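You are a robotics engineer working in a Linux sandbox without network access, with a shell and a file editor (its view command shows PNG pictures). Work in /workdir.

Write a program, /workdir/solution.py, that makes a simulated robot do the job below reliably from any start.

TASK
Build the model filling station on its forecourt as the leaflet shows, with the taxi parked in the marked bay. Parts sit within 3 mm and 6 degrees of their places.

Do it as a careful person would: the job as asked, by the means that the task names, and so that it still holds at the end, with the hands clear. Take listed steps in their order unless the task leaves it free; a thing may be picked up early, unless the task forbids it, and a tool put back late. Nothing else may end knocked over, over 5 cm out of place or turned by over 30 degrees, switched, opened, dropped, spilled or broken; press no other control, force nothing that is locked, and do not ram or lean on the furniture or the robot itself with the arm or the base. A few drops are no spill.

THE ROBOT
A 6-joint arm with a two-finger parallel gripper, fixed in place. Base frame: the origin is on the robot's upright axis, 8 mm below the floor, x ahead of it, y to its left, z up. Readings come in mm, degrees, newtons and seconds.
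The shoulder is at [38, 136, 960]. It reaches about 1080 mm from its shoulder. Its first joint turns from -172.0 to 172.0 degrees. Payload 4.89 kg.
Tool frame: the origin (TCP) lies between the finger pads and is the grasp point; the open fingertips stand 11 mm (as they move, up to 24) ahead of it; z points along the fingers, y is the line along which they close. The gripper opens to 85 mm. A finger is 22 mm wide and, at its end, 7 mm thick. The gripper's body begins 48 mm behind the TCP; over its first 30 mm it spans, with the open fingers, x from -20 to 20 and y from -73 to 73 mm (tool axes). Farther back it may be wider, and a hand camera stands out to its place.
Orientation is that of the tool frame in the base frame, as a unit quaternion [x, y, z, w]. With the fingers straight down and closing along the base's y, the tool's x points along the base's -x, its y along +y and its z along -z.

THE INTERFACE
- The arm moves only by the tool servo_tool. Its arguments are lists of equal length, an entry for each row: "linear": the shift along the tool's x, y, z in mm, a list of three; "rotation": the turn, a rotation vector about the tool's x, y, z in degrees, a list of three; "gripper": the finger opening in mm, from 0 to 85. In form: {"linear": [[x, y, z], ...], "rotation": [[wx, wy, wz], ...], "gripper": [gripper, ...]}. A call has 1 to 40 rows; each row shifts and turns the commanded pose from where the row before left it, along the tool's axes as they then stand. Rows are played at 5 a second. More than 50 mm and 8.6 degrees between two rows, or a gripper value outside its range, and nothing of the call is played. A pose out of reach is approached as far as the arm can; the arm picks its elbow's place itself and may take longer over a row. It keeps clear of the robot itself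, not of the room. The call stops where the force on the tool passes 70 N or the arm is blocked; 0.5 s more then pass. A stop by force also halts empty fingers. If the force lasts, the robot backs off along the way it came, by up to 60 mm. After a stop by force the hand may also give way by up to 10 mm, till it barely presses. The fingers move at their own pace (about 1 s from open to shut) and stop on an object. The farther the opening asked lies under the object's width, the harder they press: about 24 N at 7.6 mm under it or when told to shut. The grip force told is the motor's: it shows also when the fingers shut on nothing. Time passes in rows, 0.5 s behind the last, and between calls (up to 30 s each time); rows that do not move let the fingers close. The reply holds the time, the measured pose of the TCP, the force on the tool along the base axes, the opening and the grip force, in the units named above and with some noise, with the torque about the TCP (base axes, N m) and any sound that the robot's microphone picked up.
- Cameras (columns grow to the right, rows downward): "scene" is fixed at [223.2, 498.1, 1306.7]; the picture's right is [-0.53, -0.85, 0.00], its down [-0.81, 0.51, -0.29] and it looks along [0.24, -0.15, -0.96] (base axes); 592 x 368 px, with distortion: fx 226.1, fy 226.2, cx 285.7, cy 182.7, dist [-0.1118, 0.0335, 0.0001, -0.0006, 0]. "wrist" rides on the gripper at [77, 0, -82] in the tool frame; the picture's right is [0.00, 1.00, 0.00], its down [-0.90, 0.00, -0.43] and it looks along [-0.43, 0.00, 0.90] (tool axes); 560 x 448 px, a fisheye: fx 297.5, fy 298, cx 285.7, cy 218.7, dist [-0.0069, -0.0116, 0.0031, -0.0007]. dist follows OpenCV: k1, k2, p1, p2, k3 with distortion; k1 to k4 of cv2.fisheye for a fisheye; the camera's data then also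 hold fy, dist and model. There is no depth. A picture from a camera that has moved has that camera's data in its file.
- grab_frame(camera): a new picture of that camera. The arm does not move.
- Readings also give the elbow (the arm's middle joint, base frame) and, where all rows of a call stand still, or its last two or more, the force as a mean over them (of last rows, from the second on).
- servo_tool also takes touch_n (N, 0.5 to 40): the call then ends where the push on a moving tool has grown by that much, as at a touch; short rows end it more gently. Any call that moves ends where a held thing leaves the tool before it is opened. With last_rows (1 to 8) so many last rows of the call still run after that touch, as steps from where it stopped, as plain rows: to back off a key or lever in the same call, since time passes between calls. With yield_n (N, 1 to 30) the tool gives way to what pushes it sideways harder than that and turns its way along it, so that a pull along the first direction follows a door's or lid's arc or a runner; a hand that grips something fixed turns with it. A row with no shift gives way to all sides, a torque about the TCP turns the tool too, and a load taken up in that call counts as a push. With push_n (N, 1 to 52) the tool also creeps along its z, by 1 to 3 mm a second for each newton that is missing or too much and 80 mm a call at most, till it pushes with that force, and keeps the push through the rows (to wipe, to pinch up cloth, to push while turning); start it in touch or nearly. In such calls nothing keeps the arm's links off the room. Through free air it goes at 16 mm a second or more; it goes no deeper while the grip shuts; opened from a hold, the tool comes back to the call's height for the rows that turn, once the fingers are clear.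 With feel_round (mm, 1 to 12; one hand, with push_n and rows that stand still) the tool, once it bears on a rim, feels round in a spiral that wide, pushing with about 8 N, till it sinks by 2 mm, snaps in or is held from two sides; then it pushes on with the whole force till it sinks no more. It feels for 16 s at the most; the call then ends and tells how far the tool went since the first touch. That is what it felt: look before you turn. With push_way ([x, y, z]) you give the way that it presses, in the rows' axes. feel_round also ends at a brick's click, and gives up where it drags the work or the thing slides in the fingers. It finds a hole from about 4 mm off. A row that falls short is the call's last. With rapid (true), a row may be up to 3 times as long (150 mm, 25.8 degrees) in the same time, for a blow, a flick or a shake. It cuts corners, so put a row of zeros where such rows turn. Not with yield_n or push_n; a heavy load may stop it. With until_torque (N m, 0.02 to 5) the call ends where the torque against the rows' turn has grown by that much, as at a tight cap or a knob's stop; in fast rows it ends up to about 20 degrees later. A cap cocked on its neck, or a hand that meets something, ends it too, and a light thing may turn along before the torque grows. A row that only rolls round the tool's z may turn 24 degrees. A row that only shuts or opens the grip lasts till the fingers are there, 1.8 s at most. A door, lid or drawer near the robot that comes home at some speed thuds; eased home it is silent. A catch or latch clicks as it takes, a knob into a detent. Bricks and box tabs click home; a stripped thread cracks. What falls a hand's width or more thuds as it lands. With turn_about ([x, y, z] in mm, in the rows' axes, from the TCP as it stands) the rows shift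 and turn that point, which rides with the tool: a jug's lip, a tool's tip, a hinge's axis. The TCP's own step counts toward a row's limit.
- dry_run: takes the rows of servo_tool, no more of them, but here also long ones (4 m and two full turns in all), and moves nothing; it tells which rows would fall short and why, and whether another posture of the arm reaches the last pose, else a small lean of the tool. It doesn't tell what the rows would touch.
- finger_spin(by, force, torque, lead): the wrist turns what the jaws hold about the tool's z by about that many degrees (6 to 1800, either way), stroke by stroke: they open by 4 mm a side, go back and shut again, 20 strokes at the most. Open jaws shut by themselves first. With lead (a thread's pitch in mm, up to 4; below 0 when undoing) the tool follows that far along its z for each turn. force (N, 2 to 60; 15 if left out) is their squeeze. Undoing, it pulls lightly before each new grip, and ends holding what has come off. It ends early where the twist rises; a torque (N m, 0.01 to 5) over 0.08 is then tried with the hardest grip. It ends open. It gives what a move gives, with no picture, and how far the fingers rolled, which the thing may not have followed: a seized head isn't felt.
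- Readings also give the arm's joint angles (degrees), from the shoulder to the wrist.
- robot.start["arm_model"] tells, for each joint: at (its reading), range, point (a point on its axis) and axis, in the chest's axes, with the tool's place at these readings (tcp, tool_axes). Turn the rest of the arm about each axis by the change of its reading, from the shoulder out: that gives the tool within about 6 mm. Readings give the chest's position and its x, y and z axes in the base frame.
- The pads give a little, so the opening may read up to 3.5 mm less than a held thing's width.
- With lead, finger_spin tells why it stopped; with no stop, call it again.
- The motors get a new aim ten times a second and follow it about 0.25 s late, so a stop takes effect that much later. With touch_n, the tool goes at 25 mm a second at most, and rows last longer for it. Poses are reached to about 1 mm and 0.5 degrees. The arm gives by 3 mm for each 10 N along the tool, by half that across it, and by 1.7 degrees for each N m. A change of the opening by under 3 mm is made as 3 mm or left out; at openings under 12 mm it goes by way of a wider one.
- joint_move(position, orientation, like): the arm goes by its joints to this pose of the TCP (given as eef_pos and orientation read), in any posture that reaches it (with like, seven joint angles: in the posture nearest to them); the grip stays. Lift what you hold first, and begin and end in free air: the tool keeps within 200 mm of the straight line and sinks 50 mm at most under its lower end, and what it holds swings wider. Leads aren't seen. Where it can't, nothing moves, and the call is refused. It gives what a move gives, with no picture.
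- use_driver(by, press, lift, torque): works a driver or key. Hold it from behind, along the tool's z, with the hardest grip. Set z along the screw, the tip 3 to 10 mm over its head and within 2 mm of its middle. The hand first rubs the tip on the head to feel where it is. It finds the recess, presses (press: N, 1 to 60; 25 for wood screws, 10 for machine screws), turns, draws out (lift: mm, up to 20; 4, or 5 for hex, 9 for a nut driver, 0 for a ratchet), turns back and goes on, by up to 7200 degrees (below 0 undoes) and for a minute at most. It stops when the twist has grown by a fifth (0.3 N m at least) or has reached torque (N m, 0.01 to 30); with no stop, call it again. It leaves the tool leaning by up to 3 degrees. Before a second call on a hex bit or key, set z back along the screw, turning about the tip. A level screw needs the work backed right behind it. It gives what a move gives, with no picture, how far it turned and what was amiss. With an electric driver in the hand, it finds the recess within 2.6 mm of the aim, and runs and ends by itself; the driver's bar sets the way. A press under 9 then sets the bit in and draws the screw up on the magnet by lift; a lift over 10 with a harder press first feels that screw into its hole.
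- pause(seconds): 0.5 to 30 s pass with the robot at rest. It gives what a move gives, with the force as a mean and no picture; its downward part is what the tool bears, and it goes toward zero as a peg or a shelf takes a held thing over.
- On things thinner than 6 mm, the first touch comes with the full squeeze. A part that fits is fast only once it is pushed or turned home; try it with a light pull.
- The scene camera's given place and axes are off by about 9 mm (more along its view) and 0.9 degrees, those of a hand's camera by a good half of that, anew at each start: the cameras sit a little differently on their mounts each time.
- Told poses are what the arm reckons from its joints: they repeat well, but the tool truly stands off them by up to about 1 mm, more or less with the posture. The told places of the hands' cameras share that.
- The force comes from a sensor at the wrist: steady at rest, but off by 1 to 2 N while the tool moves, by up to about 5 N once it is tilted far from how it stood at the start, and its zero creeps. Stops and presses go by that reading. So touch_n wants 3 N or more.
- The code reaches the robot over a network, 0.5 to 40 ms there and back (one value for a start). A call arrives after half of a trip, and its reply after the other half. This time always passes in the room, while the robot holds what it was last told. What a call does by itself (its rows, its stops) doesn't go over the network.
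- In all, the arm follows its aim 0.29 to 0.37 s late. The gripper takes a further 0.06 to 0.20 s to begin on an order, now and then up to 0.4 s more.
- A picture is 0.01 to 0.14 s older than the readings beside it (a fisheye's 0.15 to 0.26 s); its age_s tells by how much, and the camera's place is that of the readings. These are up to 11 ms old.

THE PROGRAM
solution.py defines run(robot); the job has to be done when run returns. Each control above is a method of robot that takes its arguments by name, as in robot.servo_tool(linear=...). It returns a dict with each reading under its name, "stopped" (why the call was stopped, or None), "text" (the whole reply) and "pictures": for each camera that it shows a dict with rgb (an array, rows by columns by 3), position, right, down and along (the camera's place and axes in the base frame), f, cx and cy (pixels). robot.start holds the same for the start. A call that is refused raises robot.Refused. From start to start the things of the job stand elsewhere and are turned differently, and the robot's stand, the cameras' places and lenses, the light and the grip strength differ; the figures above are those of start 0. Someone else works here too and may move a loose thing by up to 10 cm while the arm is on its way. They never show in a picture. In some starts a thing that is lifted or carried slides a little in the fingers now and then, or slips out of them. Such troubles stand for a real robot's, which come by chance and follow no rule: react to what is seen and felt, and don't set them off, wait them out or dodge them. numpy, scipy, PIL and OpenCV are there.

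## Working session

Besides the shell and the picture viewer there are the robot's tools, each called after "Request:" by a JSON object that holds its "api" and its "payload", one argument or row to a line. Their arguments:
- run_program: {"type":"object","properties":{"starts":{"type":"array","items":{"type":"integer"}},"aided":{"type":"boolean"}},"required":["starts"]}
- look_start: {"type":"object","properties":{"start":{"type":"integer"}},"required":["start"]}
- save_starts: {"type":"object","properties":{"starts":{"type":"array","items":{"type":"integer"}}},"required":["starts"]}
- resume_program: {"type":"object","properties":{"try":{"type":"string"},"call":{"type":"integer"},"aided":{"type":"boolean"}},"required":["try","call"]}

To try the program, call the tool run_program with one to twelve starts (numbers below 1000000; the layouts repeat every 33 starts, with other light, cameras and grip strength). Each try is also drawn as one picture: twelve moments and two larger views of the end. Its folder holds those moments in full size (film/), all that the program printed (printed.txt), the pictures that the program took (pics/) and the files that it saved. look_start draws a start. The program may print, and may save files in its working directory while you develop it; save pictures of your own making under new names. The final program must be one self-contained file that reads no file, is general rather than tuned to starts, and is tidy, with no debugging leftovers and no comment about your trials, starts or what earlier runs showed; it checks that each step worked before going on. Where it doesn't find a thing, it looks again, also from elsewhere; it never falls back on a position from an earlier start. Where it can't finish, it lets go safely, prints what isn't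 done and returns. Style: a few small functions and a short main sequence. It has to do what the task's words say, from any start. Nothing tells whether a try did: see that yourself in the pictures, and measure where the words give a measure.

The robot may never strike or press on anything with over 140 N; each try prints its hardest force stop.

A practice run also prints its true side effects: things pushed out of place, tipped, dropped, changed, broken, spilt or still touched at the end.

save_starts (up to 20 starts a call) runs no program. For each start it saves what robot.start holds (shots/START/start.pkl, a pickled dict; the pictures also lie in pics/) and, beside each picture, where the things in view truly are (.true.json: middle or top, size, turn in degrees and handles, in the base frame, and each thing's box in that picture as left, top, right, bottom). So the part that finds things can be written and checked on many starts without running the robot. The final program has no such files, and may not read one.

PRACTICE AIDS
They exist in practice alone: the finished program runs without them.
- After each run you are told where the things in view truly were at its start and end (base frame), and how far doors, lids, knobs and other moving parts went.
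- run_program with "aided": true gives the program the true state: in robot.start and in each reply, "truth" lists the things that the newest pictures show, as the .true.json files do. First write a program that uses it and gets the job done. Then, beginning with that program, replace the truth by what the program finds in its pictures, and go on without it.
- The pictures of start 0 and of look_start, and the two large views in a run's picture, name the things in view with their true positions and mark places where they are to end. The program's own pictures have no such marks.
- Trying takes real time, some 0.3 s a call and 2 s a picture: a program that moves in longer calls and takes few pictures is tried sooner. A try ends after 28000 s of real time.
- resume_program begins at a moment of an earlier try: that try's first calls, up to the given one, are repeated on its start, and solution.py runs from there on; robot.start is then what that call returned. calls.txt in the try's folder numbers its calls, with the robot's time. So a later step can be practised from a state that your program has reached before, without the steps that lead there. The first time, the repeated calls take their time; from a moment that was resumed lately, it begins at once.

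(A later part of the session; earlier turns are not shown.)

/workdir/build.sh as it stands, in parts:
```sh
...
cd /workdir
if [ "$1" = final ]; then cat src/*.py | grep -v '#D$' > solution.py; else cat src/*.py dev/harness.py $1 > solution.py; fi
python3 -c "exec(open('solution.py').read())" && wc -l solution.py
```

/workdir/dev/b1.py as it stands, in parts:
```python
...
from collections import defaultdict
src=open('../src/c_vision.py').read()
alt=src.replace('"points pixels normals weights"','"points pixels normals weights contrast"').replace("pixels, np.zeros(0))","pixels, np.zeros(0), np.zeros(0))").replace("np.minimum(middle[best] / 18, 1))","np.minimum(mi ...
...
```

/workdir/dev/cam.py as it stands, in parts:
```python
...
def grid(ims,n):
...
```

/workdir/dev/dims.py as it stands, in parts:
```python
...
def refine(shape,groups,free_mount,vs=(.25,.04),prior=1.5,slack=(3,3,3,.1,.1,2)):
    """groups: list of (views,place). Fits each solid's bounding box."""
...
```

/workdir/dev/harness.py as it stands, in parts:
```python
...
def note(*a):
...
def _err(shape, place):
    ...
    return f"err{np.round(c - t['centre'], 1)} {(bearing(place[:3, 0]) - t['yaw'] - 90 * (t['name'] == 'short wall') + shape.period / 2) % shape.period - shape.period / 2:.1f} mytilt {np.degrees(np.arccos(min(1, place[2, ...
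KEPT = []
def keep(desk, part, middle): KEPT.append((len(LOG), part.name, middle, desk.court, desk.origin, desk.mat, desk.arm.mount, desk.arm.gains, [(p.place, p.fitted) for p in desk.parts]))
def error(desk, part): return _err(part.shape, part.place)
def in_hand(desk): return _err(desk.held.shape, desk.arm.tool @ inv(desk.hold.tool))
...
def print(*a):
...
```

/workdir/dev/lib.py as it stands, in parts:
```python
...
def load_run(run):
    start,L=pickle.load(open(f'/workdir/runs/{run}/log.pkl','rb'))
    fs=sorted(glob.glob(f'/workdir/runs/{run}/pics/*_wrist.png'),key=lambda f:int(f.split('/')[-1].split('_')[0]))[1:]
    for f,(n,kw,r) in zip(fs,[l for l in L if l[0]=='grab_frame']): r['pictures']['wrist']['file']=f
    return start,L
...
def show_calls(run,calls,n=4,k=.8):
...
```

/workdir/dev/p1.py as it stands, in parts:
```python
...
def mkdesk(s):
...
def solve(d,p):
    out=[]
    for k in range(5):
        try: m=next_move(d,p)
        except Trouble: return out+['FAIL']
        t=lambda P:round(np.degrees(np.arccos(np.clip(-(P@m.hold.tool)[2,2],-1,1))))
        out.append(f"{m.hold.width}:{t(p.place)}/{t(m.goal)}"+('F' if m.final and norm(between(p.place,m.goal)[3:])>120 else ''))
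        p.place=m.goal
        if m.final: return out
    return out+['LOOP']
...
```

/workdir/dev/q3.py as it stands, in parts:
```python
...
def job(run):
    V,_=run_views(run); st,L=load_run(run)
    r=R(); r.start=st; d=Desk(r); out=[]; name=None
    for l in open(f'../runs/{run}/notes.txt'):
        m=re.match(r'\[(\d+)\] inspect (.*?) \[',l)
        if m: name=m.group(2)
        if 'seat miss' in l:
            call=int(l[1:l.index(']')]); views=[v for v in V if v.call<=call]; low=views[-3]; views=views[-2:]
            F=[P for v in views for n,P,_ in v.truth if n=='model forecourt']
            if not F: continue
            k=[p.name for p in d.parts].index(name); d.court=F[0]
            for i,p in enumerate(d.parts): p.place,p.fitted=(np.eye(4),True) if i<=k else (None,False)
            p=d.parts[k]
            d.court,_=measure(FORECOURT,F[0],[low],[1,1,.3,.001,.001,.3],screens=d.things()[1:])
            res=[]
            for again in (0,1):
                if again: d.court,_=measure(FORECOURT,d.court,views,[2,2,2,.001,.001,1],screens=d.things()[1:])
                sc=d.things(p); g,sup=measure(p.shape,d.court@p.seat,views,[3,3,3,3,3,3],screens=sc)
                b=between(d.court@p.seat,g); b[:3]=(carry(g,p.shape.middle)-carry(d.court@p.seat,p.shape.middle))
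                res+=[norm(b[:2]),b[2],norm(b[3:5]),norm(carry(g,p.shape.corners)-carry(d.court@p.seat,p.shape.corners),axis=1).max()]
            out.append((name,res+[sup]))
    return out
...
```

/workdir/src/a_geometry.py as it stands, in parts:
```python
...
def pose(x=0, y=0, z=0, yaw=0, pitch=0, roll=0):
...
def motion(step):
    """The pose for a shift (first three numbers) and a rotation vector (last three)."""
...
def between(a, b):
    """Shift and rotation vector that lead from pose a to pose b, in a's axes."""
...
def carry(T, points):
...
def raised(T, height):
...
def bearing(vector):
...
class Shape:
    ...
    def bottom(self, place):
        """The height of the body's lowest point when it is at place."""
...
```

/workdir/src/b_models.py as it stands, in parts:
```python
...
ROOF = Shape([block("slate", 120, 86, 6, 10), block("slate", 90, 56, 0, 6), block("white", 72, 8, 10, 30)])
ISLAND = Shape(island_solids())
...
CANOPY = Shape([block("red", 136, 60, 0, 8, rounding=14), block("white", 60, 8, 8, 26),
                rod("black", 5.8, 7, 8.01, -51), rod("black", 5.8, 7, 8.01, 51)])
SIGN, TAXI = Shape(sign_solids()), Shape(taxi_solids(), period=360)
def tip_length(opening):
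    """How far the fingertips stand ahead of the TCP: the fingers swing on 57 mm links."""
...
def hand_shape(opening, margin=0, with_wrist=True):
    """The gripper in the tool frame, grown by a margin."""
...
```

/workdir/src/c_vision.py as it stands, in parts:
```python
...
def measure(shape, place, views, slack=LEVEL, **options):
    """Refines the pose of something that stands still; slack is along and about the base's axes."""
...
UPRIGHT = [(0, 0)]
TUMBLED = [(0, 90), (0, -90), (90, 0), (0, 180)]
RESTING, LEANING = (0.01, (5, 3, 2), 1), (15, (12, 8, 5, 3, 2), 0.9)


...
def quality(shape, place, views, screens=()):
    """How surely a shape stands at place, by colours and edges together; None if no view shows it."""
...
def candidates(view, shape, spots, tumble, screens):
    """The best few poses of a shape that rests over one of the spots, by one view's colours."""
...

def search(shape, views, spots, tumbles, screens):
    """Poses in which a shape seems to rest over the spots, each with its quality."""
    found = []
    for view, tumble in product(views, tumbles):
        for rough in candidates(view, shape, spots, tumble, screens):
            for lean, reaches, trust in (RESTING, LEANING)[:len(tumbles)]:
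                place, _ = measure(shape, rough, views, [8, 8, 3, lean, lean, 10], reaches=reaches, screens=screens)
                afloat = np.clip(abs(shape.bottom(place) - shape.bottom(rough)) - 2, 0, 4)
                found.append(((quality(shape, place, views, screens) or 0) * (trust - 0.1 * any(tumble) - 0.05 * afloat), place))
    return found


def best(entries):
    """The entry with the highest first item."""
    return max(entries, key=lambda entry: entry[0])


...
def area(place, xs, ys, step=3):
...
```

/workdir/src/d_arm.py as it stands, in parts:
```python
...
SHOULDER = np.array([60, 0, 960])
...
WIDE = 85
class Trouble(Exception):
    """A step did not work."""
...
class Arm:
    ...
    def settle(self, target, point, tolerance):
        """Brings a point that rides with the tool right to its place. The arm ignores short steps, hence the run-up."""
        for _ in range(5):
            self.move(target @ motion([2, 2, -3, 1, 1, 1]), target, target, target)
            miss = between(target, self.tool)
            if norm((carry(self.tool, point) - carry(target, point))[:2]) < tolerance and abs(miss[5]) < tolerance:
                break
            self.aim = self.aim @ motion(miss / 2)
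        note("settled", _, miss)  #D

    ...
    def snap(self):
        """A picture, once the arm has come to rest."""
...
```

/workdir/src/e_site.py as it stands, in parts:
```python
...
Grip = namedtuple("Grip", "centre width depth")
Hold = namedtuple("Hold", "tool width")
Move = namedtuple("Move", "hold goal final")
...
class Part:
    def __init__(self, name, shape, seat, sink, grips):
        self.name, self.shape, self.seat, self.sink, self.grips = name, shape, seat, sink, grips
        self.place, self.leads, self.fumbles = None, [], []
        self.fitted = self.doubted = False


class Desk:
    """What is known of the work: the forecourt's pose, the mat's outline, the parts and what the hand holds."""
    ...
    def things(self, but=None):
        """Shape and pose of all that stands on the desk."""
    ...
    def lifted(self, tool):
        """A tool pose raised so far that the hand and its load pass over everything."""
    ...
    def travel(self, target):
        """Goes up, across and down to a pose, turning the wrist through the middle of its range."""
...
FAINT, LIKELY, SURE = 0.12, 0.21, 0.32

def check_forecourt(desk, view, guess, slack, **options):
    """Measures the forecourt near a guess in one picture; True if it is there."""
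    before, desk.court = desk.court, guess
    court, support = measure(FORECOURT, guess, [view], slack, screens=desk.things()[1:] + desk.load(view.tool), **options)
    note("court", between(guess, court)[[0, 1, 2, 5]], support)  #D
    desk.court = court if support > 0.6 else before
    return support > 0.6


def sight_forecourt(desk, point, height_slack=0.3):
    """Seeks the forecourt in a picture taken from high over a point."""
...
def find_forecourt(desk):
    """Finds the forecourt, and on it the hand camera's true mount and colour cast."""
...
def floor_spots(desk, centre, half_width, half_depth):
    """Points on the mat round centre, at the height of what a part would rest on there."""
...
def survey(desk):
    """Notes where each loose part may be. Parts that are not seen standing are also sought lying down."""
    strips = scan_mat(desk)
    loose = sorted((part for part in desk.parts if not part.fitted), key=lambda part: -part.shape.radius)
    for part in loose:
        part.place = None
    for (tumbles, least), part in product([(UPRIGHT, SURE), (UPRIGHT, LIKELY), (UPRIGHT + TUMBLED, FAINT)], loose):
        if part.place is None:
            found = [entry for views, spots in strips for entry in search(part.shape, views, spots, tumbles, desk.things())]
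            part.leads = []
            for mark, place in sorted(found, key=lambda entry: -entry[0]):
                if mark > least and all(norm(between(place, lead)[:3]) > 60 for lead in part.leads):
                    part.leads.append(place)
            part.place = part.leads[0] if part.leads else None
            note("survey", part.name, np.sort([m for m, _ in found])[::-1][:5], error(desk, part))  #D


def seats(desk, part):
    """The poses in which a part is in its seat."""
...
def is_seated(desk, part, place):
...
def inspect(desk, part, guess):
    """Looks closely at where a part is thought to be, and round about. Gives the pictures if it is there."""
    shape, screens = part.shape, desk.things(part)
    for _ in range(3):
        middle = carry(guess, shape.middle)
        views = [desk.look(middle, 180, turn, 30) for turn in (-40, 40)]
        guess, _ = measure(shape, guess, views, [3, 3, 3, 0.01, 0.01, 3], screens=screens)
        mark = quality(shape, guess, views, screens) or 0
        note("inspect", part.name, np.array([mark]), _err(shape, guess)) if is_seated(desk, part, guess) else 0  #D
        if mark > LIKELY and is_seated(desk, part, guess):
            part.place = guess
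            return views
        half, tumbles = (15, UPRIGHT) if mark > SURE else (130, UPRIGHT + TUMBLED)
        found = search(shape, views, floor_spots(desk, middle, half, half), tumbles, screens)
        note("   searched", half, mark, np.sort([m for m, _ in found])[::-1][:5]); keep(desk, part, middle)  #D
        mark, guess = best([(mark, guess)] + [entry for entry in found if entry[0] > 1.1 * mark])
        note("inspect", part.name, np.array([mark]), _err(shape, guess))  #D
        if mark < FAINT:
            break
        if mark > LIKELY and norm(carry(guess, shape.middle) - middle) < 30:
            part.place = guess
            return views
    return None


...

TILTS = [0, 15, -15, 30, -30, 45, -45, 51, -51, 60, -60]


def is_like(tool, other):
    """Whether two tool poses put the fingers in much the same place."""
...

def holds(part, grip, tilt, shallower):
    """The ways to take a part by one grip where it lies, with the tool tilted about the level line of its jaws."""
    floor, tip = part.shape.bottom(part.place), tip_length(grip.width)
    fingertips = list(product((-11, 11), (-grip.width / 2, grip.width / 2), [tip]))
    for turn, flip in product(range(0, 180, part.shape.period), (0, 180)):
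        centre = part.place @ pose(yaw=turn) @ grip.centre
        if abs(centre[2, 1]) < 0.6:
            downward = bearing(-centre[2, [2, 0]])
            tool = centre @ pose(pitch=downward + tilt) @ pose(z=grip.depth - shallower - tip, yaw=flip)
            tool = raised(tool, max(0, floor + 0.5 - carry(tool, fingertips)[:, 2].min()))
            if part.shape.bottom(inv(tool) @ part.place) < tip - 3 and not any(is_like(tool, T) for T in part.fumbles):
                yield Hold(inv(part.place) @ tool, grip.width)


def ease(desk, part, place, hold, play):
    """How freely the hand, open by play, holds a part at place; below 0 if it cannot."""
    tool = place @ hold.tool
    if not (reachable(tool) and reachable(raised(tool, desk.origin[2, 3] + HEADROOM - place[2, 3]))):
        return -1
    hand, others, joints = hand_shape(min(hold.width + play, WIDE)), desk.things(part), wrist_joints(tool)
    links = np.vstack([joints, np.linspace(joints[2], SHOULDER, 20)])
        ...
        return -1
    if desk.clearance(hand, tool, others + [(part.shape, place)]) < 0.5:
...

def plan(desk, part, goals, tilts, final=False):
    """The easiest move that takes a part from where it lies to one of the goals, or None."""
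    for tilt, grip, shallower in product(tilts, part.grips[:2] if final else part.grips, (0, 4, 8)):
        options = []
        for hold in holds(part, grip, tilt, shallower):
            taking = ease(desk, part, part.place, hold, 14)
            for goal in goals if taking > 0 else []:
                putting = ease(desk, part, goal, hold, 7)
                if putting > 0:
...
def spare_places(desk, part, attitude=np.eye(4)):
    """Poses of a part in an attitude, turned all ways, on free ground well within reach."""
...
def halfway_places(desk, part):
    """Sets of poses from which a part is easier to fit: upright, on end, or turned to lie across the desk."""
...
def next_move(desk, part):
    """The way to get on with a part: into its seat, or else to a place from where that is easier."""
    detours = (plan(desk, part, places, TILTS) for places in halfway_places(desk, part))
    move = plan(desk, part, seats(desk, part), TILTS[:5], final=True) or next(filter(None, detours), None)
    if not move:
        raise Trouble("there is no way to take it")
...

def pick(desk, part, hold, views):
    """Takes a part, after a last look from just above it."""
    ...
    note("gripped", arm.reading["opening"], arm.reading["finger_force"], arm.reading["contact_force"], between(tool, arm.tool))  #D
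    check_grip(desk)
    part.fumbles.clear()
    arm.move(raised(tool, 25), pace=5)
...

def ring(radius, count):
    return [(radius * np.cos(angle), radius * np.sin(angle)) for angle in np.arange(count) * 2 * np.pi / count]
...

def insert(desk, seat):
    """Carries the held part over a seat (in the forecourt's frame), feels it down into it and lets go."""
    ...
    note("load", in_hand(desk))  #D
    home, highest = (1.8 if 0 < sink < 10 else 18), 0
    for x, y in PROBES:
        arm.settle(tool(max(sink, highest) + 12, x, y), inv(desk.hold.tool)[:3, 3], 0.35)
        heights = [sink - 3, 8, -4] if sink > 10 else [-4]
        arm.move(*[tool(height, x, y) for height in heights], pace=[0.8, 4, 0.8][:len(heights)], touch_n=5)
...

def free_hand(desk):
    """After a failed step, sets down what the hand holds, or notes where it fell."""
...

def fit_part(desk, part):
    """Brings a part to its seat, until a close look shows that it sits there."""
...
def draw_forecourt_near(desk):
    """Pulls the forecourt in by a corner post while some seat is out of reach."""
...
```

```bash
cd /workdir && cp -r src dev/src_ctx4a && python3 - <<'EOF'
def rep(a,b):
    global s
    assert s.count(a)==1,(s.count(a),a)
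    s=s.replace(a,b)
def span(a,b,new):
    global s
    i=s.index(a); j=s.index(b,i); s=s[:i]+new+s[j:]
s=open('src/c_vision.py').read()
rep('''TUMBLED = [(0, 90), (0, -90), (90, 0), (0, 180)]
RESTING, LEANING = (0.01, (5, 3, 2), 1), (15, (12, 8, 5, 3, 2), 0.9)
''','''TUMBLED = [(0, 90), (0, -90), (90, 0)]
RESTING, LEANING = (0.01, (5, 3, 2), 1), (15, (12, 8, 5, 3, 2), 0.85)
''')
span('def search(shape','def best(','''def refine(shape, rough, views, screens, stances=(RESTING, LEANING)):
    """The pose near a rough one in which a shape lies flat or leans on something, with its quality."""
    found = []
    for lean, reaches, trust in stances:
        place, _ = measure(shape, rough, views, [8, 8, 3, lean, lean, 10], reaches=reaches, screens=screens)
        afloat = np.clip(abs(shape.bottom(place) - shape.bottom(rough)) - 2, 0, 4)
        found.append(((quality(shape, place, views, screens) or 0) * (trust - 0.05 * afloat), place))
    return best(found)


def search(shape, views, spots, tumbles, screens, **options):
    """Poses in which a shape seems to rest over the spots, each with its quality."""
    found = []
    for view, tumble in product(views, tumbles):
        for rough in candidates(view, shape, spots, tumble, screens):
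            mark, place = refine(shape, rough, views, screens, **options)
            found.append((mark * (0.9 if any(tumble) else 1), place))
    return found


''')
open('src/c_vision.py','w').write(s)

s=open('src/d_arm.py').read()
rep('''            self.move(target @ motion([2, 2, -3, 1, 1, 1]), target, target, target)
            miss = between(target, self.tool)
            if norm((carry(self.tool, point) - carry(target, point))[:2]) < tolerance and abs(miss[5]) < tolerance:
                break
''','''            stopped = not self.move(target @ motion([2, 2, -3, 1, 1, 1]), target, target, target)
            miss, aside = between(target, self.tool), norm((carry(self.tool, point) - carry(target, point))[:2])
            if stopped or max(aside, abs(miss[5])) < tolerance:
                break
''')
open('src/d_arm.py','w').write(s)

s=open('src/e_site.py').read()
rep('Hold = namedtuple("Hold", "tool width")','Hold = namedtuple("Hold", "taking tool width")')
rep('''        self.place, self.leads, self.fumbles = None, [], []
''','''        self.tumbles = UPRIGHT if shape in (ROOF, ISLAND, CANOPY, TAXI) else UPRIGHT + TUMBLED
        self.place, self.leads, self.fumbles = None, [], []
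''')
span('    for (tumbles, least), part in product(','            part.leads = []','''    for least, part in product((SURE, LIKELY, FAINT), loose):
        if part.place is None:
            tumbles, stances = (part.tumbles, [RESTING, LEANING]) if least == FAINT else (UPRIGHT, [RESTING])
            found = [entry for views, spots in strips
                     for entry in search(part.shape, views, spots, tumbles, desk.things(), stances=stances)]
''')
span('        guess, _ = measure(shape, guess, views, [3, 3, 3','        note("inspect", part.name, np.array([mark]), _err(shape, guess))  #D\n        if mark < FAINT','''        mark, guess = refine(shape, guess, views, screens)
        keep(desk, part, middle)  #D
        nearby = area(pose(*middle[:2], shape.bottom(guess)), (-15, 16), (-15, 16))
        for spots, tumbles in (nearby, UPRIGHT), (floor_spots(desk, middle, 130, 130), part.tumbles):
            found = search(shape, views, spots, tumbles, screens)
            note("   searched", len(spots), mark, np.sort([m for m, _ in found])[::-1][:5])  #D
            mark, guess = best([(mark, guess)] + [entry for entry in found if entry[0] > 1.1 * mark])
            if mark > (LIKELY if is_seated(desk, part, guess) else SURE):
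                break
''')
span('def holds(part','def ease(','''def holds(part, grip, tilt, shallower, twist):
    """The ways to take a part by one grip where it lies, with the tool tilted about the line of its jaws.

    With a twist the jaws come down askew, and turn the part into line as they close.
    """
    floor, tip, half = part.shape.bottom(part.place), tip_length(grip.width), grip.width / 2 + 10
    fingertips = list(product((-11, 11), (-half, half), [tip]))
    for turn, flip in product(range(0, 180, part.shape.period), (0, 180)):
        spot = pose(yaw=turn) @ grip.centre
        centre = part.place @ spot @ twist
        if abs(centre[2, 1]) < 0.6:
            downward = bearing(-centre[2, [2, 0]])
            tool = centre @ pose(pitch=downward + tilt) @ pose(z=grip.depth - shallower - tip, yaw=flip)
            tool = raised(tool, max(0, floor + 0.5 - carry(tool, fingertips)[:, 2].min()))
            if part.shape.bottom(inv(tool) @ part.place) < tip - 3 and not any(is_like(tool, T) for T in part.fumbles):
                yield Hold(inv(part.place) @ tool, spot @ inv(centre) @ tool, grip.width)


''')
rep('''TILTS = [0, 15, -15, 30, -30, 45, -45, 51, -51, 60, -60]
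''','''TILTS = [0, 15, -15, 30, -30, 45, -45, 51, -51, 60, -60]
TWISTS = [pose(), pose(roll=12), pose(roll=-12), pose(yaw=22), pose(yaw=-22)]
''')
rep('''def ease(desk, part, place, hold, play):
    """How freely the hand, open by play, holds a part at place; below 0 if it cannot."""
    tool = place @ hold.tool
''','''def ease(desk, part, place, grasp, opening):
    """How freely the hand gets to a part at place (grasp is the tool in the part's frame); below 0 if it cannot."""
    tool = place @ grasp
''')
rep('hand_shape(min(hold.width + play, WIDE))','hand_shape(min(opening, WIDE))')
rep('def plan(desk, part, goals, tilts, final=False):','def plan(desk, part, goals, twist=TWISTS[0], final=False):')
rep('''    for tilt, grip, shallower in product(tilts, part.grips[:2] if final else part.grips, (0, 4, 8)):
''','''    tilts, grips = (TILTS[:5], part.grips[:2]) if final else (TILTS, part.grips)
    for tilt, grip, shallower in product(tilts, grips, (0, 4, 8)):
''')
rep('holds(part, grip, tilt, shallower):','holds(part, grip, tilt, shallower, twist):')
rep('ease(desk, part, part.place, hold, 14)','ease(desk, part, part.place, hold.taking, hold.width + 14)')
rep('ease(desk, part, goal, hold, 7)','ease(desk, part, goal, hold.tool, hold.width + 7)')
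rep('''    detours = (plan(desk, part, places, TILTS) for places in halfway_places(desk, part))
    move = plan(desk, part, seats(desk, part), TILTS[:5], final=True) or next(filter(None, detours), None)
''','''    detours = (plan(desk, part, places, twist) for twist in TWISTS for places in halfway_places(desk, part))
    move = plan(desk, part, seats(desk, part), final=True) or next(filter(None, detours), None)
''')
span('def pick(desk','def ring(','''def look_last(desk, part, views):
    """Measures a part once more from just above it, where a thin one may hardly show: so it is doubted only once."""
    view, screens = desk.arm.snap(), desk.things(part)
    part.place, _ = measure(part.shape, part.place, views + [view], [2, 2, 2, 0.01, 0.01, 2], screens=screens)
    mark = quality(part.shape, part.place, [view], screens)
    note("last look", mark, error(desk, part))  #D
    part.doubted = not part.doubted and mark is not None and mark < FAINT
    if part.doubted:
        raise Trouble("it seems to have been moved")


def pick(desk, part, hold, views):
    """Takes a part and lifts it a little."""
    arm, tip = desk.arm, tip_length(hold.width)
    arm.jaws = min(hold.width + 14, WIDE)
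    back = pose(z=part.shape.bottom(inv(hold.taking)) - tip - 8)
    desk.travel(part.place @ hold.taking @ back)
    look_last(desk, part, views)
    tool = part.place @ hold.taking
    part.fumbles.append(tool)
    arm.settle(tool @ back, [0, 0, tip], 0.6)
    arm.move(*3 * [raised(tool, -0.5)], pace=3, touch_n=6)
    x, _, z, _, pitch, _ = between(tool, arm.tool)
    if z < -3:
        arm.move(tool @ back, pace=10)
        raise Trouble("the fingers met something")
    arm.grip(0)
    desk.held, desk.hold = part, hold._replace(tool=hold.tool @ motion([x, 0, z, 0, pitch, 0]))
    note("gripped", arm.reading["opening"], arm.reading["finger_force"], arm.reading["contact_force"], between(tool, arm.tool))  #D
    if not is_holding(desk):
        release(desk, part.place)
        raise Trouble("the fingers missed it")
    part.fumbles.clear()
    arm.move(raised(tool, 25), pace=5)
    check_grip(desk)


def is_holding(desk):
    return abs(desk.arm.reading["opening"] - desk.hold.width) < 3.5


def check_grip(desk):
    if not is_holding(desk):
        raise Trouble("it has slipped")


def release(desk, place):
    """Lets go of the held part, which is then thought to be at place, and backs away from it."""
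    arm = desk.arm
    arm.grip(max(desk.hold.width + 6, arm.reading["opening"] + 6, 13))
    desk.held.place, desk.held, desk.hold = place, None, None
    arm.move(arm.aim @ pose(z=-60), pace=10)
    arm.jaws = WIDE


def set_down(desk, place):
    """Stands the held part on free ground, by touch."""
    tool = place @ desk.hold.tool
    desk.travel(raised(tool, 40))
    desk.arm.move(raised(tool, 12), raised(tool, -5), pace=[2, 1], touch_n=4)
    note("set down", between(tool, desk.arm.tool))  #D
    release(desk, place)


''')
span('def insert(desk','    home, highest =','''def hover(desk, seat):
    """Carries the held part to just over a seat (in the forecourt's frame), measuring the forecourt on the way."""
    arm, above = desk.arm, raised(seat, desk.held.sink + 16) @ desk.hold.tool
    desk.travel(desk.lifted(desk.court @ above))
    if not (check_forecourt(desk, arm.snap(), desk.court) or sight_forecourt(desk, desk.court[:3, 3])):
        raise Trouble("the forecourt is not where it was")
    note("load", in_hand(desk)); HOOK(desk, "high")  #D
    check_grip(desk)
    desk.travel(raised(desk.court @ above, 15))
    if not arm.move(desk.court @ above, pace=5, touch_n=6):
        raise Trouble("it has slipped")
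    check_forecourt(desk, arm.snap(), desk.court)
    note("load", in_hand(desk)); HOOK(desk, "low")  #D
    check_grip(desk)


def insert(desk, seat):
    """Feels the held part down into a seat and lets go."""
    arm, sink = desk.arm, desk.held.sink

    def tool(height, x=0, y=0):
        return desk.court @ seat @ pose(x, y, height) @ desk.hold.tool

    hover(desk, seat)
''')
rep('''        heights = [sink - 3, 8, -4]''','''        check_grip(desk)
        heights = [sink - 3, 8, -4]''')
rep('def check_forecourt(desk, view, guess, slack, **options):','def check_forecourt(desk, view, guess, slack=(1, 1, 0.3, 0.001, 0.001, 0.3), **options):')
span('def free_hand(desk','def fit_part(','''def landing(desk):
    """Where the part that was held has probably come down: on its seat, where it was taken, or on the mat."""
    part, place = desk.held, desk.arm.tool @ inv(desk.hold.tool)
    below = [T for T in seats(desk, part) + [part.place] if norm((T - place)[:2, 3]) < 30]
    return below[0] if below else raised(place, desk.origin[2, 3] - part.shape.bottom(place))


def free_hand(desk):
    """After a failed step, sets down what the hand holds, or notes where it fell."""
    part, hold = desk.held, desk.hold
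    if desk.held:
        desk.arm.grip(0)
    if desk.held and desk.arm.reading["opening"] > 2.5:
        places = [(ease(desk, part, place, hold.tool, hold.width + 7), place) for place in spare_places(desk, part, part.place)]
        with suppress(Trouble):
            set_down(desk, best([(0, part.place)] + places)[1])
    if desk.held:
        release(desk, landing(desk))


''')
open('src/e_site.py','w').write(s)
s=open('dev/harness.py').read()
rep("KEPT = []","KEPT = []\ndef HOOK(desk, where): pass")
open('dev/harness.py','w').write(s)
EOF
cat > dev/x4.py <<'EOF'

NSW = 5
def _run(robot):
    global HOOK
    rng = np.random.default_rng(int(robot.start["pictures"]["scene"]["rgb"].sum()))
    desk, dropped = Desk(robot), set()
    when = {p: rng.choice(["high", "low"]) for p in desk.parts}
    def HOOK(desk, where):
        if desk.held not in dropped and when[desk.held] == where:
            dropped.add(desk.held); w = desk.hold.width
            desk.arm.grip(w + 8); note("DROP", desk.held.name, where)
            release(desk, landing(desk))
            raise Trouble("test drop")
    find_forecourt(desk); survey(desk); draw_forecourt_near(desk)
    for group in desk.parts[:6], desk.parts[6:12], desk.parts[12:13], desk.parts[13:]:
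        try:
            for part in group: fit_part(desk, part)
        except Trouble as t: print("FAILED", t)
_print2 = _print
def _print(*a):
    if "test drop" not in a[0]: _print2(*a)
EOF
./build.sh dev/x4.py; cd dev; sed -i 's/t=lambda P:round(np.degrees(np.arccos(np.clip(-(P@m.hold.tool)/t=lambda P:round(np.degrees(np.arccos(np.clip(-(P@m.hold.taking)/' p1.py; cat > p6.py <<'EOF'
from p1 import *
d,sf=mkdesk(15)
for p in d.parts[:-1]: p.fitted=True
p=d.parts[-1]; d.court=d.origin
for y,yaw in ((2,0),(3.2,0),(8,0),(14,5),(20,0),(0,10)):
    t=time.time(); p.place=d.court@p.seat@pose(y=y,yaw=yaw); print(y,yaw,solve(d,p),round(time.time()-t))
d,sf=mkdesk(11)
for p in d.parts[:11]: p.fitted=True
p=d.parts[11]
for y in (940,952,965):
    t=time.time(); p.place=pose(554,y,d.origin[2,3],120); print(norm(p.place[:2,3]-SHOULDER[:2]),solve(d,p),round(time.time()-t))
EOF
python3 p6.py
```

```text
1275 solution.py
2 0 ['38:12/12', '38:0/0'] 1
3.2 0 ['38:12/12', '38:0/0'] 1
8 0 ['38:12/12', '38:0/0'] 1
14 5 ['FAIL'] 3
20 0 ['FAIL'] 3
0 10 ['38:12/12', '38:0/0'] 1
1061.9020670476161 ['60:45/45', '8:0/0'] 1
1072.539043578368 ['60:51/51', '8:0/0'] 1
1084.094553071825 ['FAIL'] 1
```

Request:
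{"api": "run_program", "payload": {
  "starts": [132,133,134,136,137,138,141,110],
  "aided": true
}}

```text
start 132: the program ran to its end; ended at 797 s after 455 calls; force stops 0; side effects: none; picture: runs/015_start132/film.png
truly, at the start (base frame, mm): model forecourt middle [590.0, 554.0, 777.0], turned -43.0 degrees; shop counter middle [774.0, 175.0, 762.0], turned 165.0 degrees; long wall middle [739.0, 358.0, 777.0], turned -45.0 degrees; window wall middle [696.0, 315.0, 777.0], turned -45.0 degrees; short wall middle [618.0, 281.0, 777.0], turned -45.0 degrees; short wall middle [660.0, 238.0, 777.0], turned -45.0 degrees; shop roof middle [807.0, 245.0, 761.0], turned -45.0 degrees; pump island middle [309.0, 643.0, 754.0], turned -49.0 degrees; green pump middle [263.0, 562.0, 772.0], turned -33.0 degrees; yellow pump middle [207.0, 619.0, 772.0], turned -53.0 degrees; canopy column middle [211.0, 736.0, 786.0], turned -45.0 degrees; canopy column middle [150.0, 676.0, 786.0], turned -45.0 degrees; forecourt canopy middle [366.0, 704.0, 759.0], turned -42.0 degrees; pole sign middle [439.0, 759.0, 789.0], turned 106.0 degrees; model taxi middle [676.0, 133.0, 764.0], turned -51.0 degrees; blue parts tray middle [274.0, 672.0, 749.0], turned -45.0 degrees
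truly, at the end (base frame, mm): model forecourt middle [590.0, 554.0, 777.0], turned -43.0 degrees; shop counter middle [683.0, 539.0, 774.0], turned 136.0 degrees; window wall middle [659.0, 513.0, 789.0], turned -43.0 degrees; short wall middle [645.0, 569.0, 789.0], turned -43.0 degrees; shop roof middle [681.0, 536.0, 829.0], turned -43.0 degrees; pump island middle [522.0, 587.0, 766.0], turned -43.0 degrees; green pump middle [509.0, 598.0, 793.0], turned -43.0 degrees; yellow pump middle [534.0, 575.0, 793.0], turned -41.0 degrees; canopy column middle [559.0, 552.0, 807.0], turned -42.0 degrees; canopy column middle [484.0, 622.0, 807.0], turned -57.0 degrees; forecourt canopy middle [522.0, 587.0, 854.0], turned -43.0 degrees; pole sign middle [555.0, 678.0, 805.0], turned 137.0 degrees; model taxi middle [607.0, 464.0, 776.0], turned -43.0 degrees; blue parts tray middle [710.0, 230.0, 749.0], turned -45.0 degrees; model filling station leaflet middle [770.0, 713.0, 875.0], turned -41.0 degrees; blue parts tray middle [274.0, 672.0, 749.0], turned -45.0 degrees

start 133: the program ran to its end; ended at 2033 s after 1002 calls; force stops 0; side effects: none; picture: runs/015_start133/film.png
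truly, at the start (base frame, mm): model forecourt middle [549.0, 638.0, 782.0], turned -49.0 degrees; shop counter middle [625.0, 285.0, 766.0], turned 141.0 degrees; long wall middle [661.0, 426.0, 782.0], turned -49.0 degrees; window wall middle [615.0, 387.0, 782.0], turned -49.0 degrees; short wall middle [535.0, 357.0, 782.0], turned -49.0 degrees; short wall middle [574.0, 312.0, 782.0], turned -49.0 degrees; shop roof middle [721.0, 309.0, 766.0], turned -49.0 degrees; pump island middle [259.0, 746.0, 759.0], turned -53.0 degrees; green pump middle [207.0, 668.0, 776.0], turned -37.0 degrees; yellow pump middle [155.0, 729.0, 776.0], turned -57.0 degrees; canopy column middle [167.0, 845.0, 791.0], turned -49.0 degrees; canopy column middle [103.0, 789.0, 791.0], turned -49.0 degrees; forecourt canopy middle [320.0, 802.0, 764.0], turned -46.0 degrees; pole sign middle [372.0, 969.0, 794.0], turned 62.0 degrees; model taxi middle [583.0, 207.0, 768.0], turned -55.0 degrees; blue parts tray middle [623.0, 301.0, 754.0], turned -49.0 degrees
truly, at the end (base frame, mm): model forecourt middle [531.0, 621.0, 782.0], turned -50.0 degrees; shop counter middle [621.0, 595.0, 778.0], turned 130.0 degrees; long wall middle [594.0, 573.0, 799.0], turned -50.0 degrees; window wall middle [564.0, 556.0, 765.0], turned -37.0 degrees; short wall middle [535.0, 357.0, 782.0], turned -49.0 degrees; short wall middle [574.0, 312.0, 782.0], turned -49.0 degrees; shop roof middle [721.0, 309.0, 766.0], turned -49.0 degrees; pump island middle [468.0, 662.0, 771.0], turned -50.0 degrees; green pump middle [457.0, 676.0, 797.0], turned -50.0 degrees; yellow pump middle [478.0, 649.0, 797.0], turned -50.0 degrees; canopy column middle [500.0, 623.0, 812.0], turned -58.0 degrees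; canopy column middle [435.0, 701.0, 812.0], turned -59.0 degrees; forecourt canopy middle [467.0, 662.0, 859.0], turned -50.0 degrees; pole sign middle [512.0, 749.0, 810.0], turned 129.0 degrees; model taxi middle [537.0, 526.0, 784.0], turned -49.0 degrees; blue parts tray middle [623.0, 301.0, 754.0], turned -49.0 degrees
window wall: it was not found
window wall: it was not found
window wall: it was not found
window wall: there is no way to take it
FAILED the window wall could not be fitted
FAILED the taxi could not be fitted

start 134: the program ran to its end; ended at 744 s after 441 calls; force stops 0; side effects: none; picture: runs/015_start134/film.png
truly, at the start (base frame, mm): model forecourt middle [588.0, 614.0, 770.0], turned -43.0 degrees; shop counter middle [705.0, 250.0, 755.0], turned -32.0 degrees; long wall middle [739.0, 411.0, 770.0], turned -43.0 degrees; window wall middle [698.0, 368.0, 770.0], turned -43.0 degrees; short wall middle [621.0, 329.0, 770.0], turned -43.0 degrees; short wall middle [665.0, 288.0, 770.0], turned -43.0 degrees; shop roof middle [812.0, 302.0, 754.0], turned -43.0 degrees; pump island middle [304.0, 691.0, 747.0], turned -48.0 degrees; green pump middle [260.0, 609.0, 764.0], turned -32.0 degrees; yellow pump middle [202.0, 664.0, 764.0], turned -52.0 degrees; canopy column middle [204.0, 781.0, 779.0], turned -44.0 degrees; canopy column middle [145.0, 720.0, 779.0], turned -44.0 degrees; forecourt canopy middle [455.0, 826.0, 748.0], turned -40.0 degrees; pole sign middle [355.0, 883.0, 782.0], turned -163.0 degrees; model taxi middle [686.0, 185.0, 757.0], turned -49.0 degrees; blue parts tray middle [715.0, 283.0, 742.0], turned -43.0 degrees
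truly, at the end (base frame, mm): model forecourt middle [581.0, 606.0, 770.0], turned -43.0 degrees; shop counter middle [673.0, 590.0, 767.0], turned -43.0 degrees; window wall middle [649.0, 565.0, 782.0], turned -43.0 degrees; short wall middle [636.0, 620.0, 782.0], turned -43.0 degrees; shop roof middle [671.0, 587.0, 822.0], turned -43.0 degrees; pump island middle [513.0, 639.0, 759.0], turned -43.0 degrees; green pump middle [501.0, 651.0, 785.0], turned -44.0 degrees; yellow pump middle [525.0, 628.0, 785.0], turned -43.0 degrees; canopy column middle [476.0, 674.0, 800.0], turned -34.0 degrees; canopy column middle [550.0, 604.0, 800.0], turned -69.0 degrees; forecourt canopy middle [514.0, 639.0, 847.0], turned -43.0 degrees; pole sign middle [547.0, 731.0, 798.0], turned -44.0 degrees; model taxi middle [599.0, 516.0, 769.0], turned -45.0 degrees; blue parts tray middle [715.0, 283.0, 742.0], turned -43.0 degrees; model filling station leaflet middle [781.0, 769.0, 868.0], turned -50.0 degrees; blue parts tray middle [269.0, 718.0, 742.0], turned -44.0 degrees

start 136: the program ran to its end; ended at 1056 s after 512 calls; force stops 0; side effects: none; picture: runs/015_start136/film.png
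truly, at the start (base frame, mm): model forecourt middle [638.0, 533.0, 778.0], turned -49.0 degrees; shop counter middle [709.0, 166.0, 762.0], turned 69.0 degrees; long wall middle [757.0, 311.0, 778.0], turned -52.0 degrees; window wall middle [709.0, 274.0, 778.0], turned -52.0 degrees; short wall middle [628.0, 248.0, 778.0], turned -52.0 degrees; short wall middle [665.0, 201.0, 778.0], turned -52.0 degrees; shop roof middle [797.0, 183.0, 762.0], turned -52.0 degrees; pump island middle [343.0, 644.0, 755.0], turned -48.0 degrees; green pump middle [298.0, 562.0, 772.0], turned -32.0 degrees; yellow pump middle [240.0, 618.0, 772.0], turned -52.0 degrees; canopy column middle [243.0, 735.0, 787.0], turned -44.0 degrees; canopy column middle [183.0, 674.0, 787.0], turned -44.0 degrees; forecourt canopy middle [398.0, 705.0, 760.0], turned -41.0 degrees; pole sign middle [435.0, 772.0, 790.0], turned 52.0 degrees; model taxi middle [712.0, 96.0, 764.0], turned 34.0 degrees; blue parts tray middle [713.0, 188.0, 750.0], turned -52.0 degrees
truly, at the end (base frame, mm): model forecourt middle [638.0, 533.0, 778.0], turned -49.0 degrees; shop counter middle [728.0, 508.0, 774.0], turned 130.0 degrees; long wall middle [757.0, 311.0, 778.0], turned -52.0 degrees; window wall middle [712.0, 481.0, 825.0], turned -37.0 degrees; short wall middle [628.0, 248.0, 778.0], turned -52.0 degrees; short wall middle [665.0, 201.0, 778.0], turned -52.0 degrees; shop roof middle [797.0, 183.0, 762.0], turned -52.0 degrees; pump island middle [574.0, 573.0, 767.0], turned -49.0 degrees; green pump middle [563.0, 587.0, 793.0], turned -49.0 degrees; yellow pump middle [585.0, 560.0, 793.0], turned -49.0 degrees; canopy column middle [541.0, 612.0, 808.0], turned -46.0 degrees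; canopy column middle [608.0, 535.0, 808.0], turned -55.0 degrees; forecourt canopy middle [575.0, 573.0, 855.0], turned -49.0 degrees; pole sign middle [618.0, 661.0, 806.0], turned 130.0 degrees; model taxi middle [647.0, 443.0, 776.0], turned -49.0 degrees; blue parts tray middle [713.0, 188.0, 750.0], turned -52.0 degrees
window wall: it was not found
window wall: it was not found
window wall: it was not found
window wall: it was not found
FAILED the window wall could not be fitted

start 137: the program ran to its end; ended at 2174 s after 1134 calls; force stops 0; side effects: none; picture: runs/015_start137/film.png
truly, at the start (base frame, mm): model forecourt middle [615.0, 545.0, 771.0], turned -47.0 degrees; shop counter middle [678.0, 198.0, 756.0], turned 35.0 degrees; long wall middle [741.0, 320.0, 771.0], turned -50.0 degrees; window wall middle [695.0, 282.0, 771.0], turned -50.0 degrees; short wall middle [614.0, 254.0, 771.0], turned -50.0 degrees; short wall middle [652.0, 208.0, 771.0], turned -50.0 degrees; shop roof middle [799.0, 203.0, 755.0], turned -50.0 degrees; pump island middle [312.0, 653.0, 748.0], turned -58.0 degrees; green pump middle [254.0, 579.0, 765.0], turned -42.0 degrees; yellow pump middle [207.0, 644.0, 765.0], turned -62.0 degrees; canopy column middle [228.0, 759.0, 780.0], turned -54.0 degrees; canopy column middle [160.0, 708.0, 780.0], turned -54.0 degrees; forecourt canopy middle [434.0, 879.0, 749.0], turned -78.0 degrees; pole sign middle [500.0, 752.0, 783.0], turned -73.0 degrees; model taxi middle [671.0, 97.0, 758.0], turned -114.0 degrees; blue parts tray middle [701.0, 196.0, 743.0], turned -50.0 degrees
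truly, at the end (base frame, mm): model forecourt middle [615.0, 545.0, 771.0], turned -47.0 degrees; shop counter middle [707.0, 524.0, 768.0], turned -47.0 degrees; long wall middle [727.0, 542.0, 783.0], turned -47.0 degrees; window wall middle [682.0, 499.0, 783.0], turned -47.0 degrees; short wall middle [689.0, 543.0, 813.0], turned 43.0 degrees; short wall middle [611.0, 479.0, 755.0], turned -62.0 degrees; shop roof middle [799.0, 203.0, 755.0], turned -50.0 degrees; pump island middle [550.0, 582.0, 760.0], turned -46.0 degrees; green pump middle [539.0, 594.0, 786.0], turned -46.0 degrees; yellow pump middle [562.0, 570.0, 786.0], turned -46.0 degrees; canopy column middle [515.0, 619.0, 801.0], turned -58.0 degrees; canopy column middle [585.0, 545.0, 801.0], turned -58.0 degrees; forecourt canopy middle [550.0, 582.0, 848.0], turned -47.0 degrees; pole sign middle [589.0, 671.0, 799.0], turned -48.0 degrees; model taxi middle [627.0, 454.0, 775.0], turned -46.0 degrees; blue parts tray middle [701.0, 196.0, 743.0], turned -50.0 degrees
left short wall: it does not go into its seat
left short wall: it was not found
left short wall: it was not found
left short wall: there is no way to take it
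FAILED the left short wall could not be fitted
FAILED the taxi could not be fitted

start 138: the program ran to its end; ended at 1181 s after 583 calls; force stops 0; side effects: none; picture: runs/015_start138/film.png
truly, at the start (base frame, mm): model forecourt middle [556.0, 667.0, 771.0], turned -40.0 degrees; shop counter middle [665.0, 339.0, 755.0], turned 43.0 degrees; long wall middle [716.0, 482.0, 771.0], turned -43.0 degrees; window wall middle [675.0, 438.0, 771.0], turned -43.0 degrees; short wall middle [599.0, 400.0, 771.0], turned -43.0 degrees; short wall middle [643.0, 359.0, 771.0], turned -43.0 degrees; shop roof middle [789.0, 373.0, 755.0], turned -43.0 degrees; pump island middle [265.0, 738.0, 748.0], turned -44.0 degrees; green pump middle [226.0, 653.0, 765.0], turned -28.0 degrees; yellow pump middle [165.0, 705.0, 765.0], turned -48.0 degrees; canopy column middle [159.0, 822.0, 780.0], turned -40.0 degrees; canopy column middle [104.0, 757.0, 780.0], turned -40.0 degrees; forecourt canopy middle [317.0, 803.0, 753.0], turned -37.0 degrees; pole sign middle [371.0, 932.0, 783.0], turned -49.0 degrees; model taxi middle [664.0, 255.0, 757.0], turned -49.0 degrees; blue parts tray middle [228.0, 763.0, 743.0], turned -40.0 degrees
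truly, at the end (base frame, mm): model forecourt middle [534.0, 641.0, 771.0], turned -40.0 degrees; shop counter middle [627.0, 630.0, 767.0], turned 139.0 degrees; long wall middle [716.0, 482.0, 771.0], turned -43.0 degrees; window wall middle [608.0, 599.0, 814.0], turned -41.0 degrees; short wall middle [599.0, 400.0, 771.0], turned -43.0 degrees; short wall middle [643.0, 359.0, 771.0], turned -43.0 degrees; shop roof middle [790.0, 373.0, 755.0], turned -43.0 degrees; pump island middle [465.0, 671.0, 760.0], turned -41.0 degrees; yellow pump middle [478.0, 660.0, 786.0], turned -38.0 degrees; canopy column middle [504.0, 638.0, 801.0], turned -40.0 degrees; forecourt canopy middle [465.0, 671.0, 848.0], turned -40.0 degrees; pole sign middle [494.0, 764.0, 799.0], turned -40.0 degrees; model taxi middle [557.0, 551.0, 769.0], turned -41.0 degrees; blue parts tray middle [693.0, 354.0, 743.0], turned -43.0 degrees; model filling station leaflet middle [725.0, 838.0, 868.0], turned -39.0 degrees; blue parts tray middle [228.0, 763.0, 743.0], turned -40.0 degrees
window wall: it was not found
window wall: it was not found
window wall: it was not found
window wall: the fingers missed it
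FAILED the window wall could not be fitted
green pump: the arm was stopped on its way (stopped in row 13: the held thing left the tool; the commanded pose is now the measured one)
taxi: it seems to have been moved

start 141: the program ran to its end; ended at 906 s after 499 calls; force stops 0; side effects: none; picture: runs/015_start141/film.png
truly, at the start (base frame, mm): model forecourt middle [709.0, 471.0, 771.0], turned -44.0 degrees; shop counter middle [766.0, 14.0, 756.0], turned 166.0 degrees; long wall middle [841.0, 258.0, 771.0], turned -50.0 degrees; window wall middle [795.0, 219.0, 771.0], turned -50.0 degrees; short wall middle [714.0, 191.0, 771.0], turned -50.0 degrees; short wall middle [752.0, 145.0, 771.0], turned -50.0 degrees; shop roof middle [900.0, 140.0, 755.0], turned -50.0 degrees; pump island middle [410.0, 574.0, 748.0], turned -53.0 degrees; green pump middle [358.0, 496.0, 766.0], turned -37.0 degrees; yellow pump middle [306.0, 557.0, 766.0], turned -57.0 degrees; canopy column middle [318.0, 673.0, 780.0], turned -49.0 degrees; canopy column middle [253.0, 618.0, 780.0], turned -49.0 degrees; forecourt canopy middle [557.0, 705.0, 749.0], turned -32.0 degrees; pole sign middle [451.0, 657.0, 787.0], turned 150.0 degrees; model taxi middle [704.0, 86.0, 758.0], turned -51.0 degrees; blue parts tray middle [377.0, 605.0, 743.0], turned -49.0 degrees
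truly, at the end (base frame, mm): model forecourt middle [694.0, 457.0, 771.0], turned -45.0 degrees; shop counter middle [786.0, 438.0, 768.0], turned 135.0 degrees; window wall middle [761.0, 413.0, 783.0], turned -45.0 degrees; short wall middle [749.0, 470.0, 783.0], turned -45.0 degrees; short wall middle [817.0, 402.0, 783.0], turned -45.0 degrees; shop roof middle [783.0, 437.0, 823.0], turned -45.0 degrees; pump island middle [627.0, 492.0, 760.0], turned -45.0 degrees; green pump middle [615.0, 504.0, 787.0], turned -45.0 degrees; yellow pump middle [640.0, 480.0, 787.0], turned -44.0 degrees; canopy column middle [591.0, 528.0, 801.0], turned -57.0 degrees; canopy column middle [664.0, 456.0, 801.0], turned -57.0 degrees; forecourt canopy middle [627.0, 491.0, 848.0], turned -45.0 degrees; pole sign middle [664.0, 583.0, 799.0], turned 135.0 degrees; model taxi middle [710.0, 365.0, 770.0], turned -45.0 degrees; blue parts tray middle [801.0, 134.0, 743.0], turned -50.0 degrees; model filling station leaflet middle [864.0, 642.0, 869.0], turned -48.0 degrees

start 110: the program ran to its end; ended at 1668 s after 833 calls; force stops 0; side effects: none; picture: runs/015_start110/film.png
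truly, at the start (base frame, mm): model forecourt middle [737.0, 589.0, 779.0], turned -50.0 degrees; shop counter middle [875.0, 170.0, 764.0], turned 84.0 degrees; long wall middle [871.0, 377.0, 779.0], turned -49.0 degrees; window wall middle [825.0, 338.0, 779.0], turned -49.0 degrees; short wall middle [745.0, 309.0, 779.0], turned -49.0 degrees; short wall middle [784.0, 263.0, 779.0], turned -49.0 degrees; shop roof middle [931.0, 260.0, 763.0], turned -49.0 degrees; pump island middle [455.0, 689.0, 756.0], turned -52.0 degrees; green pump middle [405.0, 611.0, 774.0], turned -36.0 degrees; yellow pump middle [352.0, 671.0, 774.0], turned -56.0 degrees; canopy column middle [362.0, 787.0, 788.0], turned -48.0 degrees; canopy column middle [298.0, 730.0, 788.0], turned -48.0 degrees; forecourt canopy middle [582.0, 903.0, 757.0], turned 120.0 degrees; pole sign middle [617.0, 774.0, 791.0], turned 100.0 degrees; model taxi middle [741.0, 190.0, 766.0], turned -43.0 degrees; blue parts tray middle [833.0, 252.0, 751.0], turned -49.0 degrees
truly, at the end (base frame, mm): model forecourt middle [659.0, 524.0, 779.0], turned -51.0 degrees; shop counter middle [747.0, 495.0, 777.0], turned -51.0 degrees; long wall middle [770.0, 515.0, 791.0], turned -51.0 degrees; window wall middle [722.0, 475.0, 791.0], turned -50.0 degrees; short wall middle [749.0, 507.0, 787.0], turned -141.0 degrees; short wall middle [716.0, 532.0, 791.0], turned -51.0 degrees; shop roof middle [936.0, 264.0, 763.0], turned -50.0 degrees; pump island middle [597.0, 566.0, 768.0], turned -50.0 degrees; yellow pump middle [608.0, 553.0, 795.0], turned -49.0 degrees; canopy column middle [564.0, 605.0, 809.0], turned -46.0 degrees; canopy column middle [629.0, 527.0, 809.0], turned -60.0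 degrees; forecourt canopy middle [597.0, 566.0, 856.0], turned 130.0 degrees; pole sign middle [642.0, 653.0, 807.0], turned 128.0 degrees; model taxi middle [663.0, 431.0, 778.0], turned -51.0 degrees; blue parts tray middle [838.0, 256.0, 751.0], turned -50.0 degrees; blue parts tray middle [422.0, 720.0, 751.0], turned -48.0 degrees
right short wall: the fingers missed it
right short wall: it seems to have been moved
right short wall: the fingers missed it
right short wall: there is no way to take it
right short wall: it was not found
FAILED the right short wall could not be fitted
taxi: the fingers met something
```

```bash
cd /workdir/dev && cat > s4.py <<'EOF'
import re,sys,glob
for f in sorted(glob.glob(f'/workdir/runs/{sys.argv[1]}/notes.txt')):
    out=[];on=False
    for l in open(f):
        w=l.split()
        if len(w)<2: continue
        if w[1]=='DROP': name=' '.join(w[2:-1]); out.append([w[0],name,w[-1][0].upper(),0,'']); on=True
        if w[1]=='inspect' and out: on=name in l
        if w[1]=='gripped' and on: out[-1][3]+=1
        if 'FAILED' in l: out[-1][4]='!FAIL'+out[-1][0]
    print(f.split('/')[-2][4:],' '.join(f"{''.join(x[:2] for x in n.split())}:{h}{k or ''}{e}" for c,n,h,k,e in out))
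EOF
python3 s4.py "015*"; python3 - <<'EOF'
from lib import *
ims=[]
for s in (133,136,137,138,110):
    run=f'015_start{s}'; N=open(f'../runs/{run}/notes.txt').read().split('\n')
    i=next(i for i,l in enumerate(N) if 'FAILED' in l); d=[l for l in N[:i] if 'DROP' in l][-1]; c0=int(d[1:d.index(']')])
    _,L=load_run(run); c=[i+1 for i,l in enumerate(L) if l[0]=='grab_frame' and i>c0]
    ims+=[im[40:300,70:390] for im in show_calls(run,c[:1],k=.8)]
cv2.imwrite('m.png',grid(ims,3))
EOF
```

```text
start110 shco:H2 wiwa:H2 lowa:L2 leshwa:H1!FAIL[324] puis:L grpu:L yepu:H leco:L rico:L ca:L posi:L ta:H
start132 shco:H wiwa:H lowa:L leshwa:L rishwa:H ro:H puis:L grpu:L yepu:H leco:L rico:L ca:L posi:H ta:H1
start133 shco:H wiwa:L1!FAIL[104] puis:H grpu:L yepu:L leco:L rico:L ca:H1 posi:L ta:L13!FAIL[669]
start134 shco:H wiwa:L lowa:L leshwa:L rishwa:L ro:H puis:H grpu:L yepu:L leco:H rico:H ca:L posi:L ta:L
start136 shco:L wiwa:L!FAIL[95] puis:L grpu:L yepu:L leco:L rico:H ca:H posi:H ta:L
start137 shco:H3 wiwa:L lowa:H1 leshwa:H1!FAIL[235] puis:L grpu:L yepu:H leco:H rico:L ca:H posi:H ta:H13!FAIL[803]
start138 shco:L wiwa:L1!FAIL[104] puis:H1 grpu:L yepu:H leco:H rico:L ca:L posi:H ta:L
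start141 shco:H wiwa:L lowa:H3 leshwa:H rishwa:H ro:H puis:H grpu:L yepu:L leco:L rico:H ca:L posi:H ta:L
```

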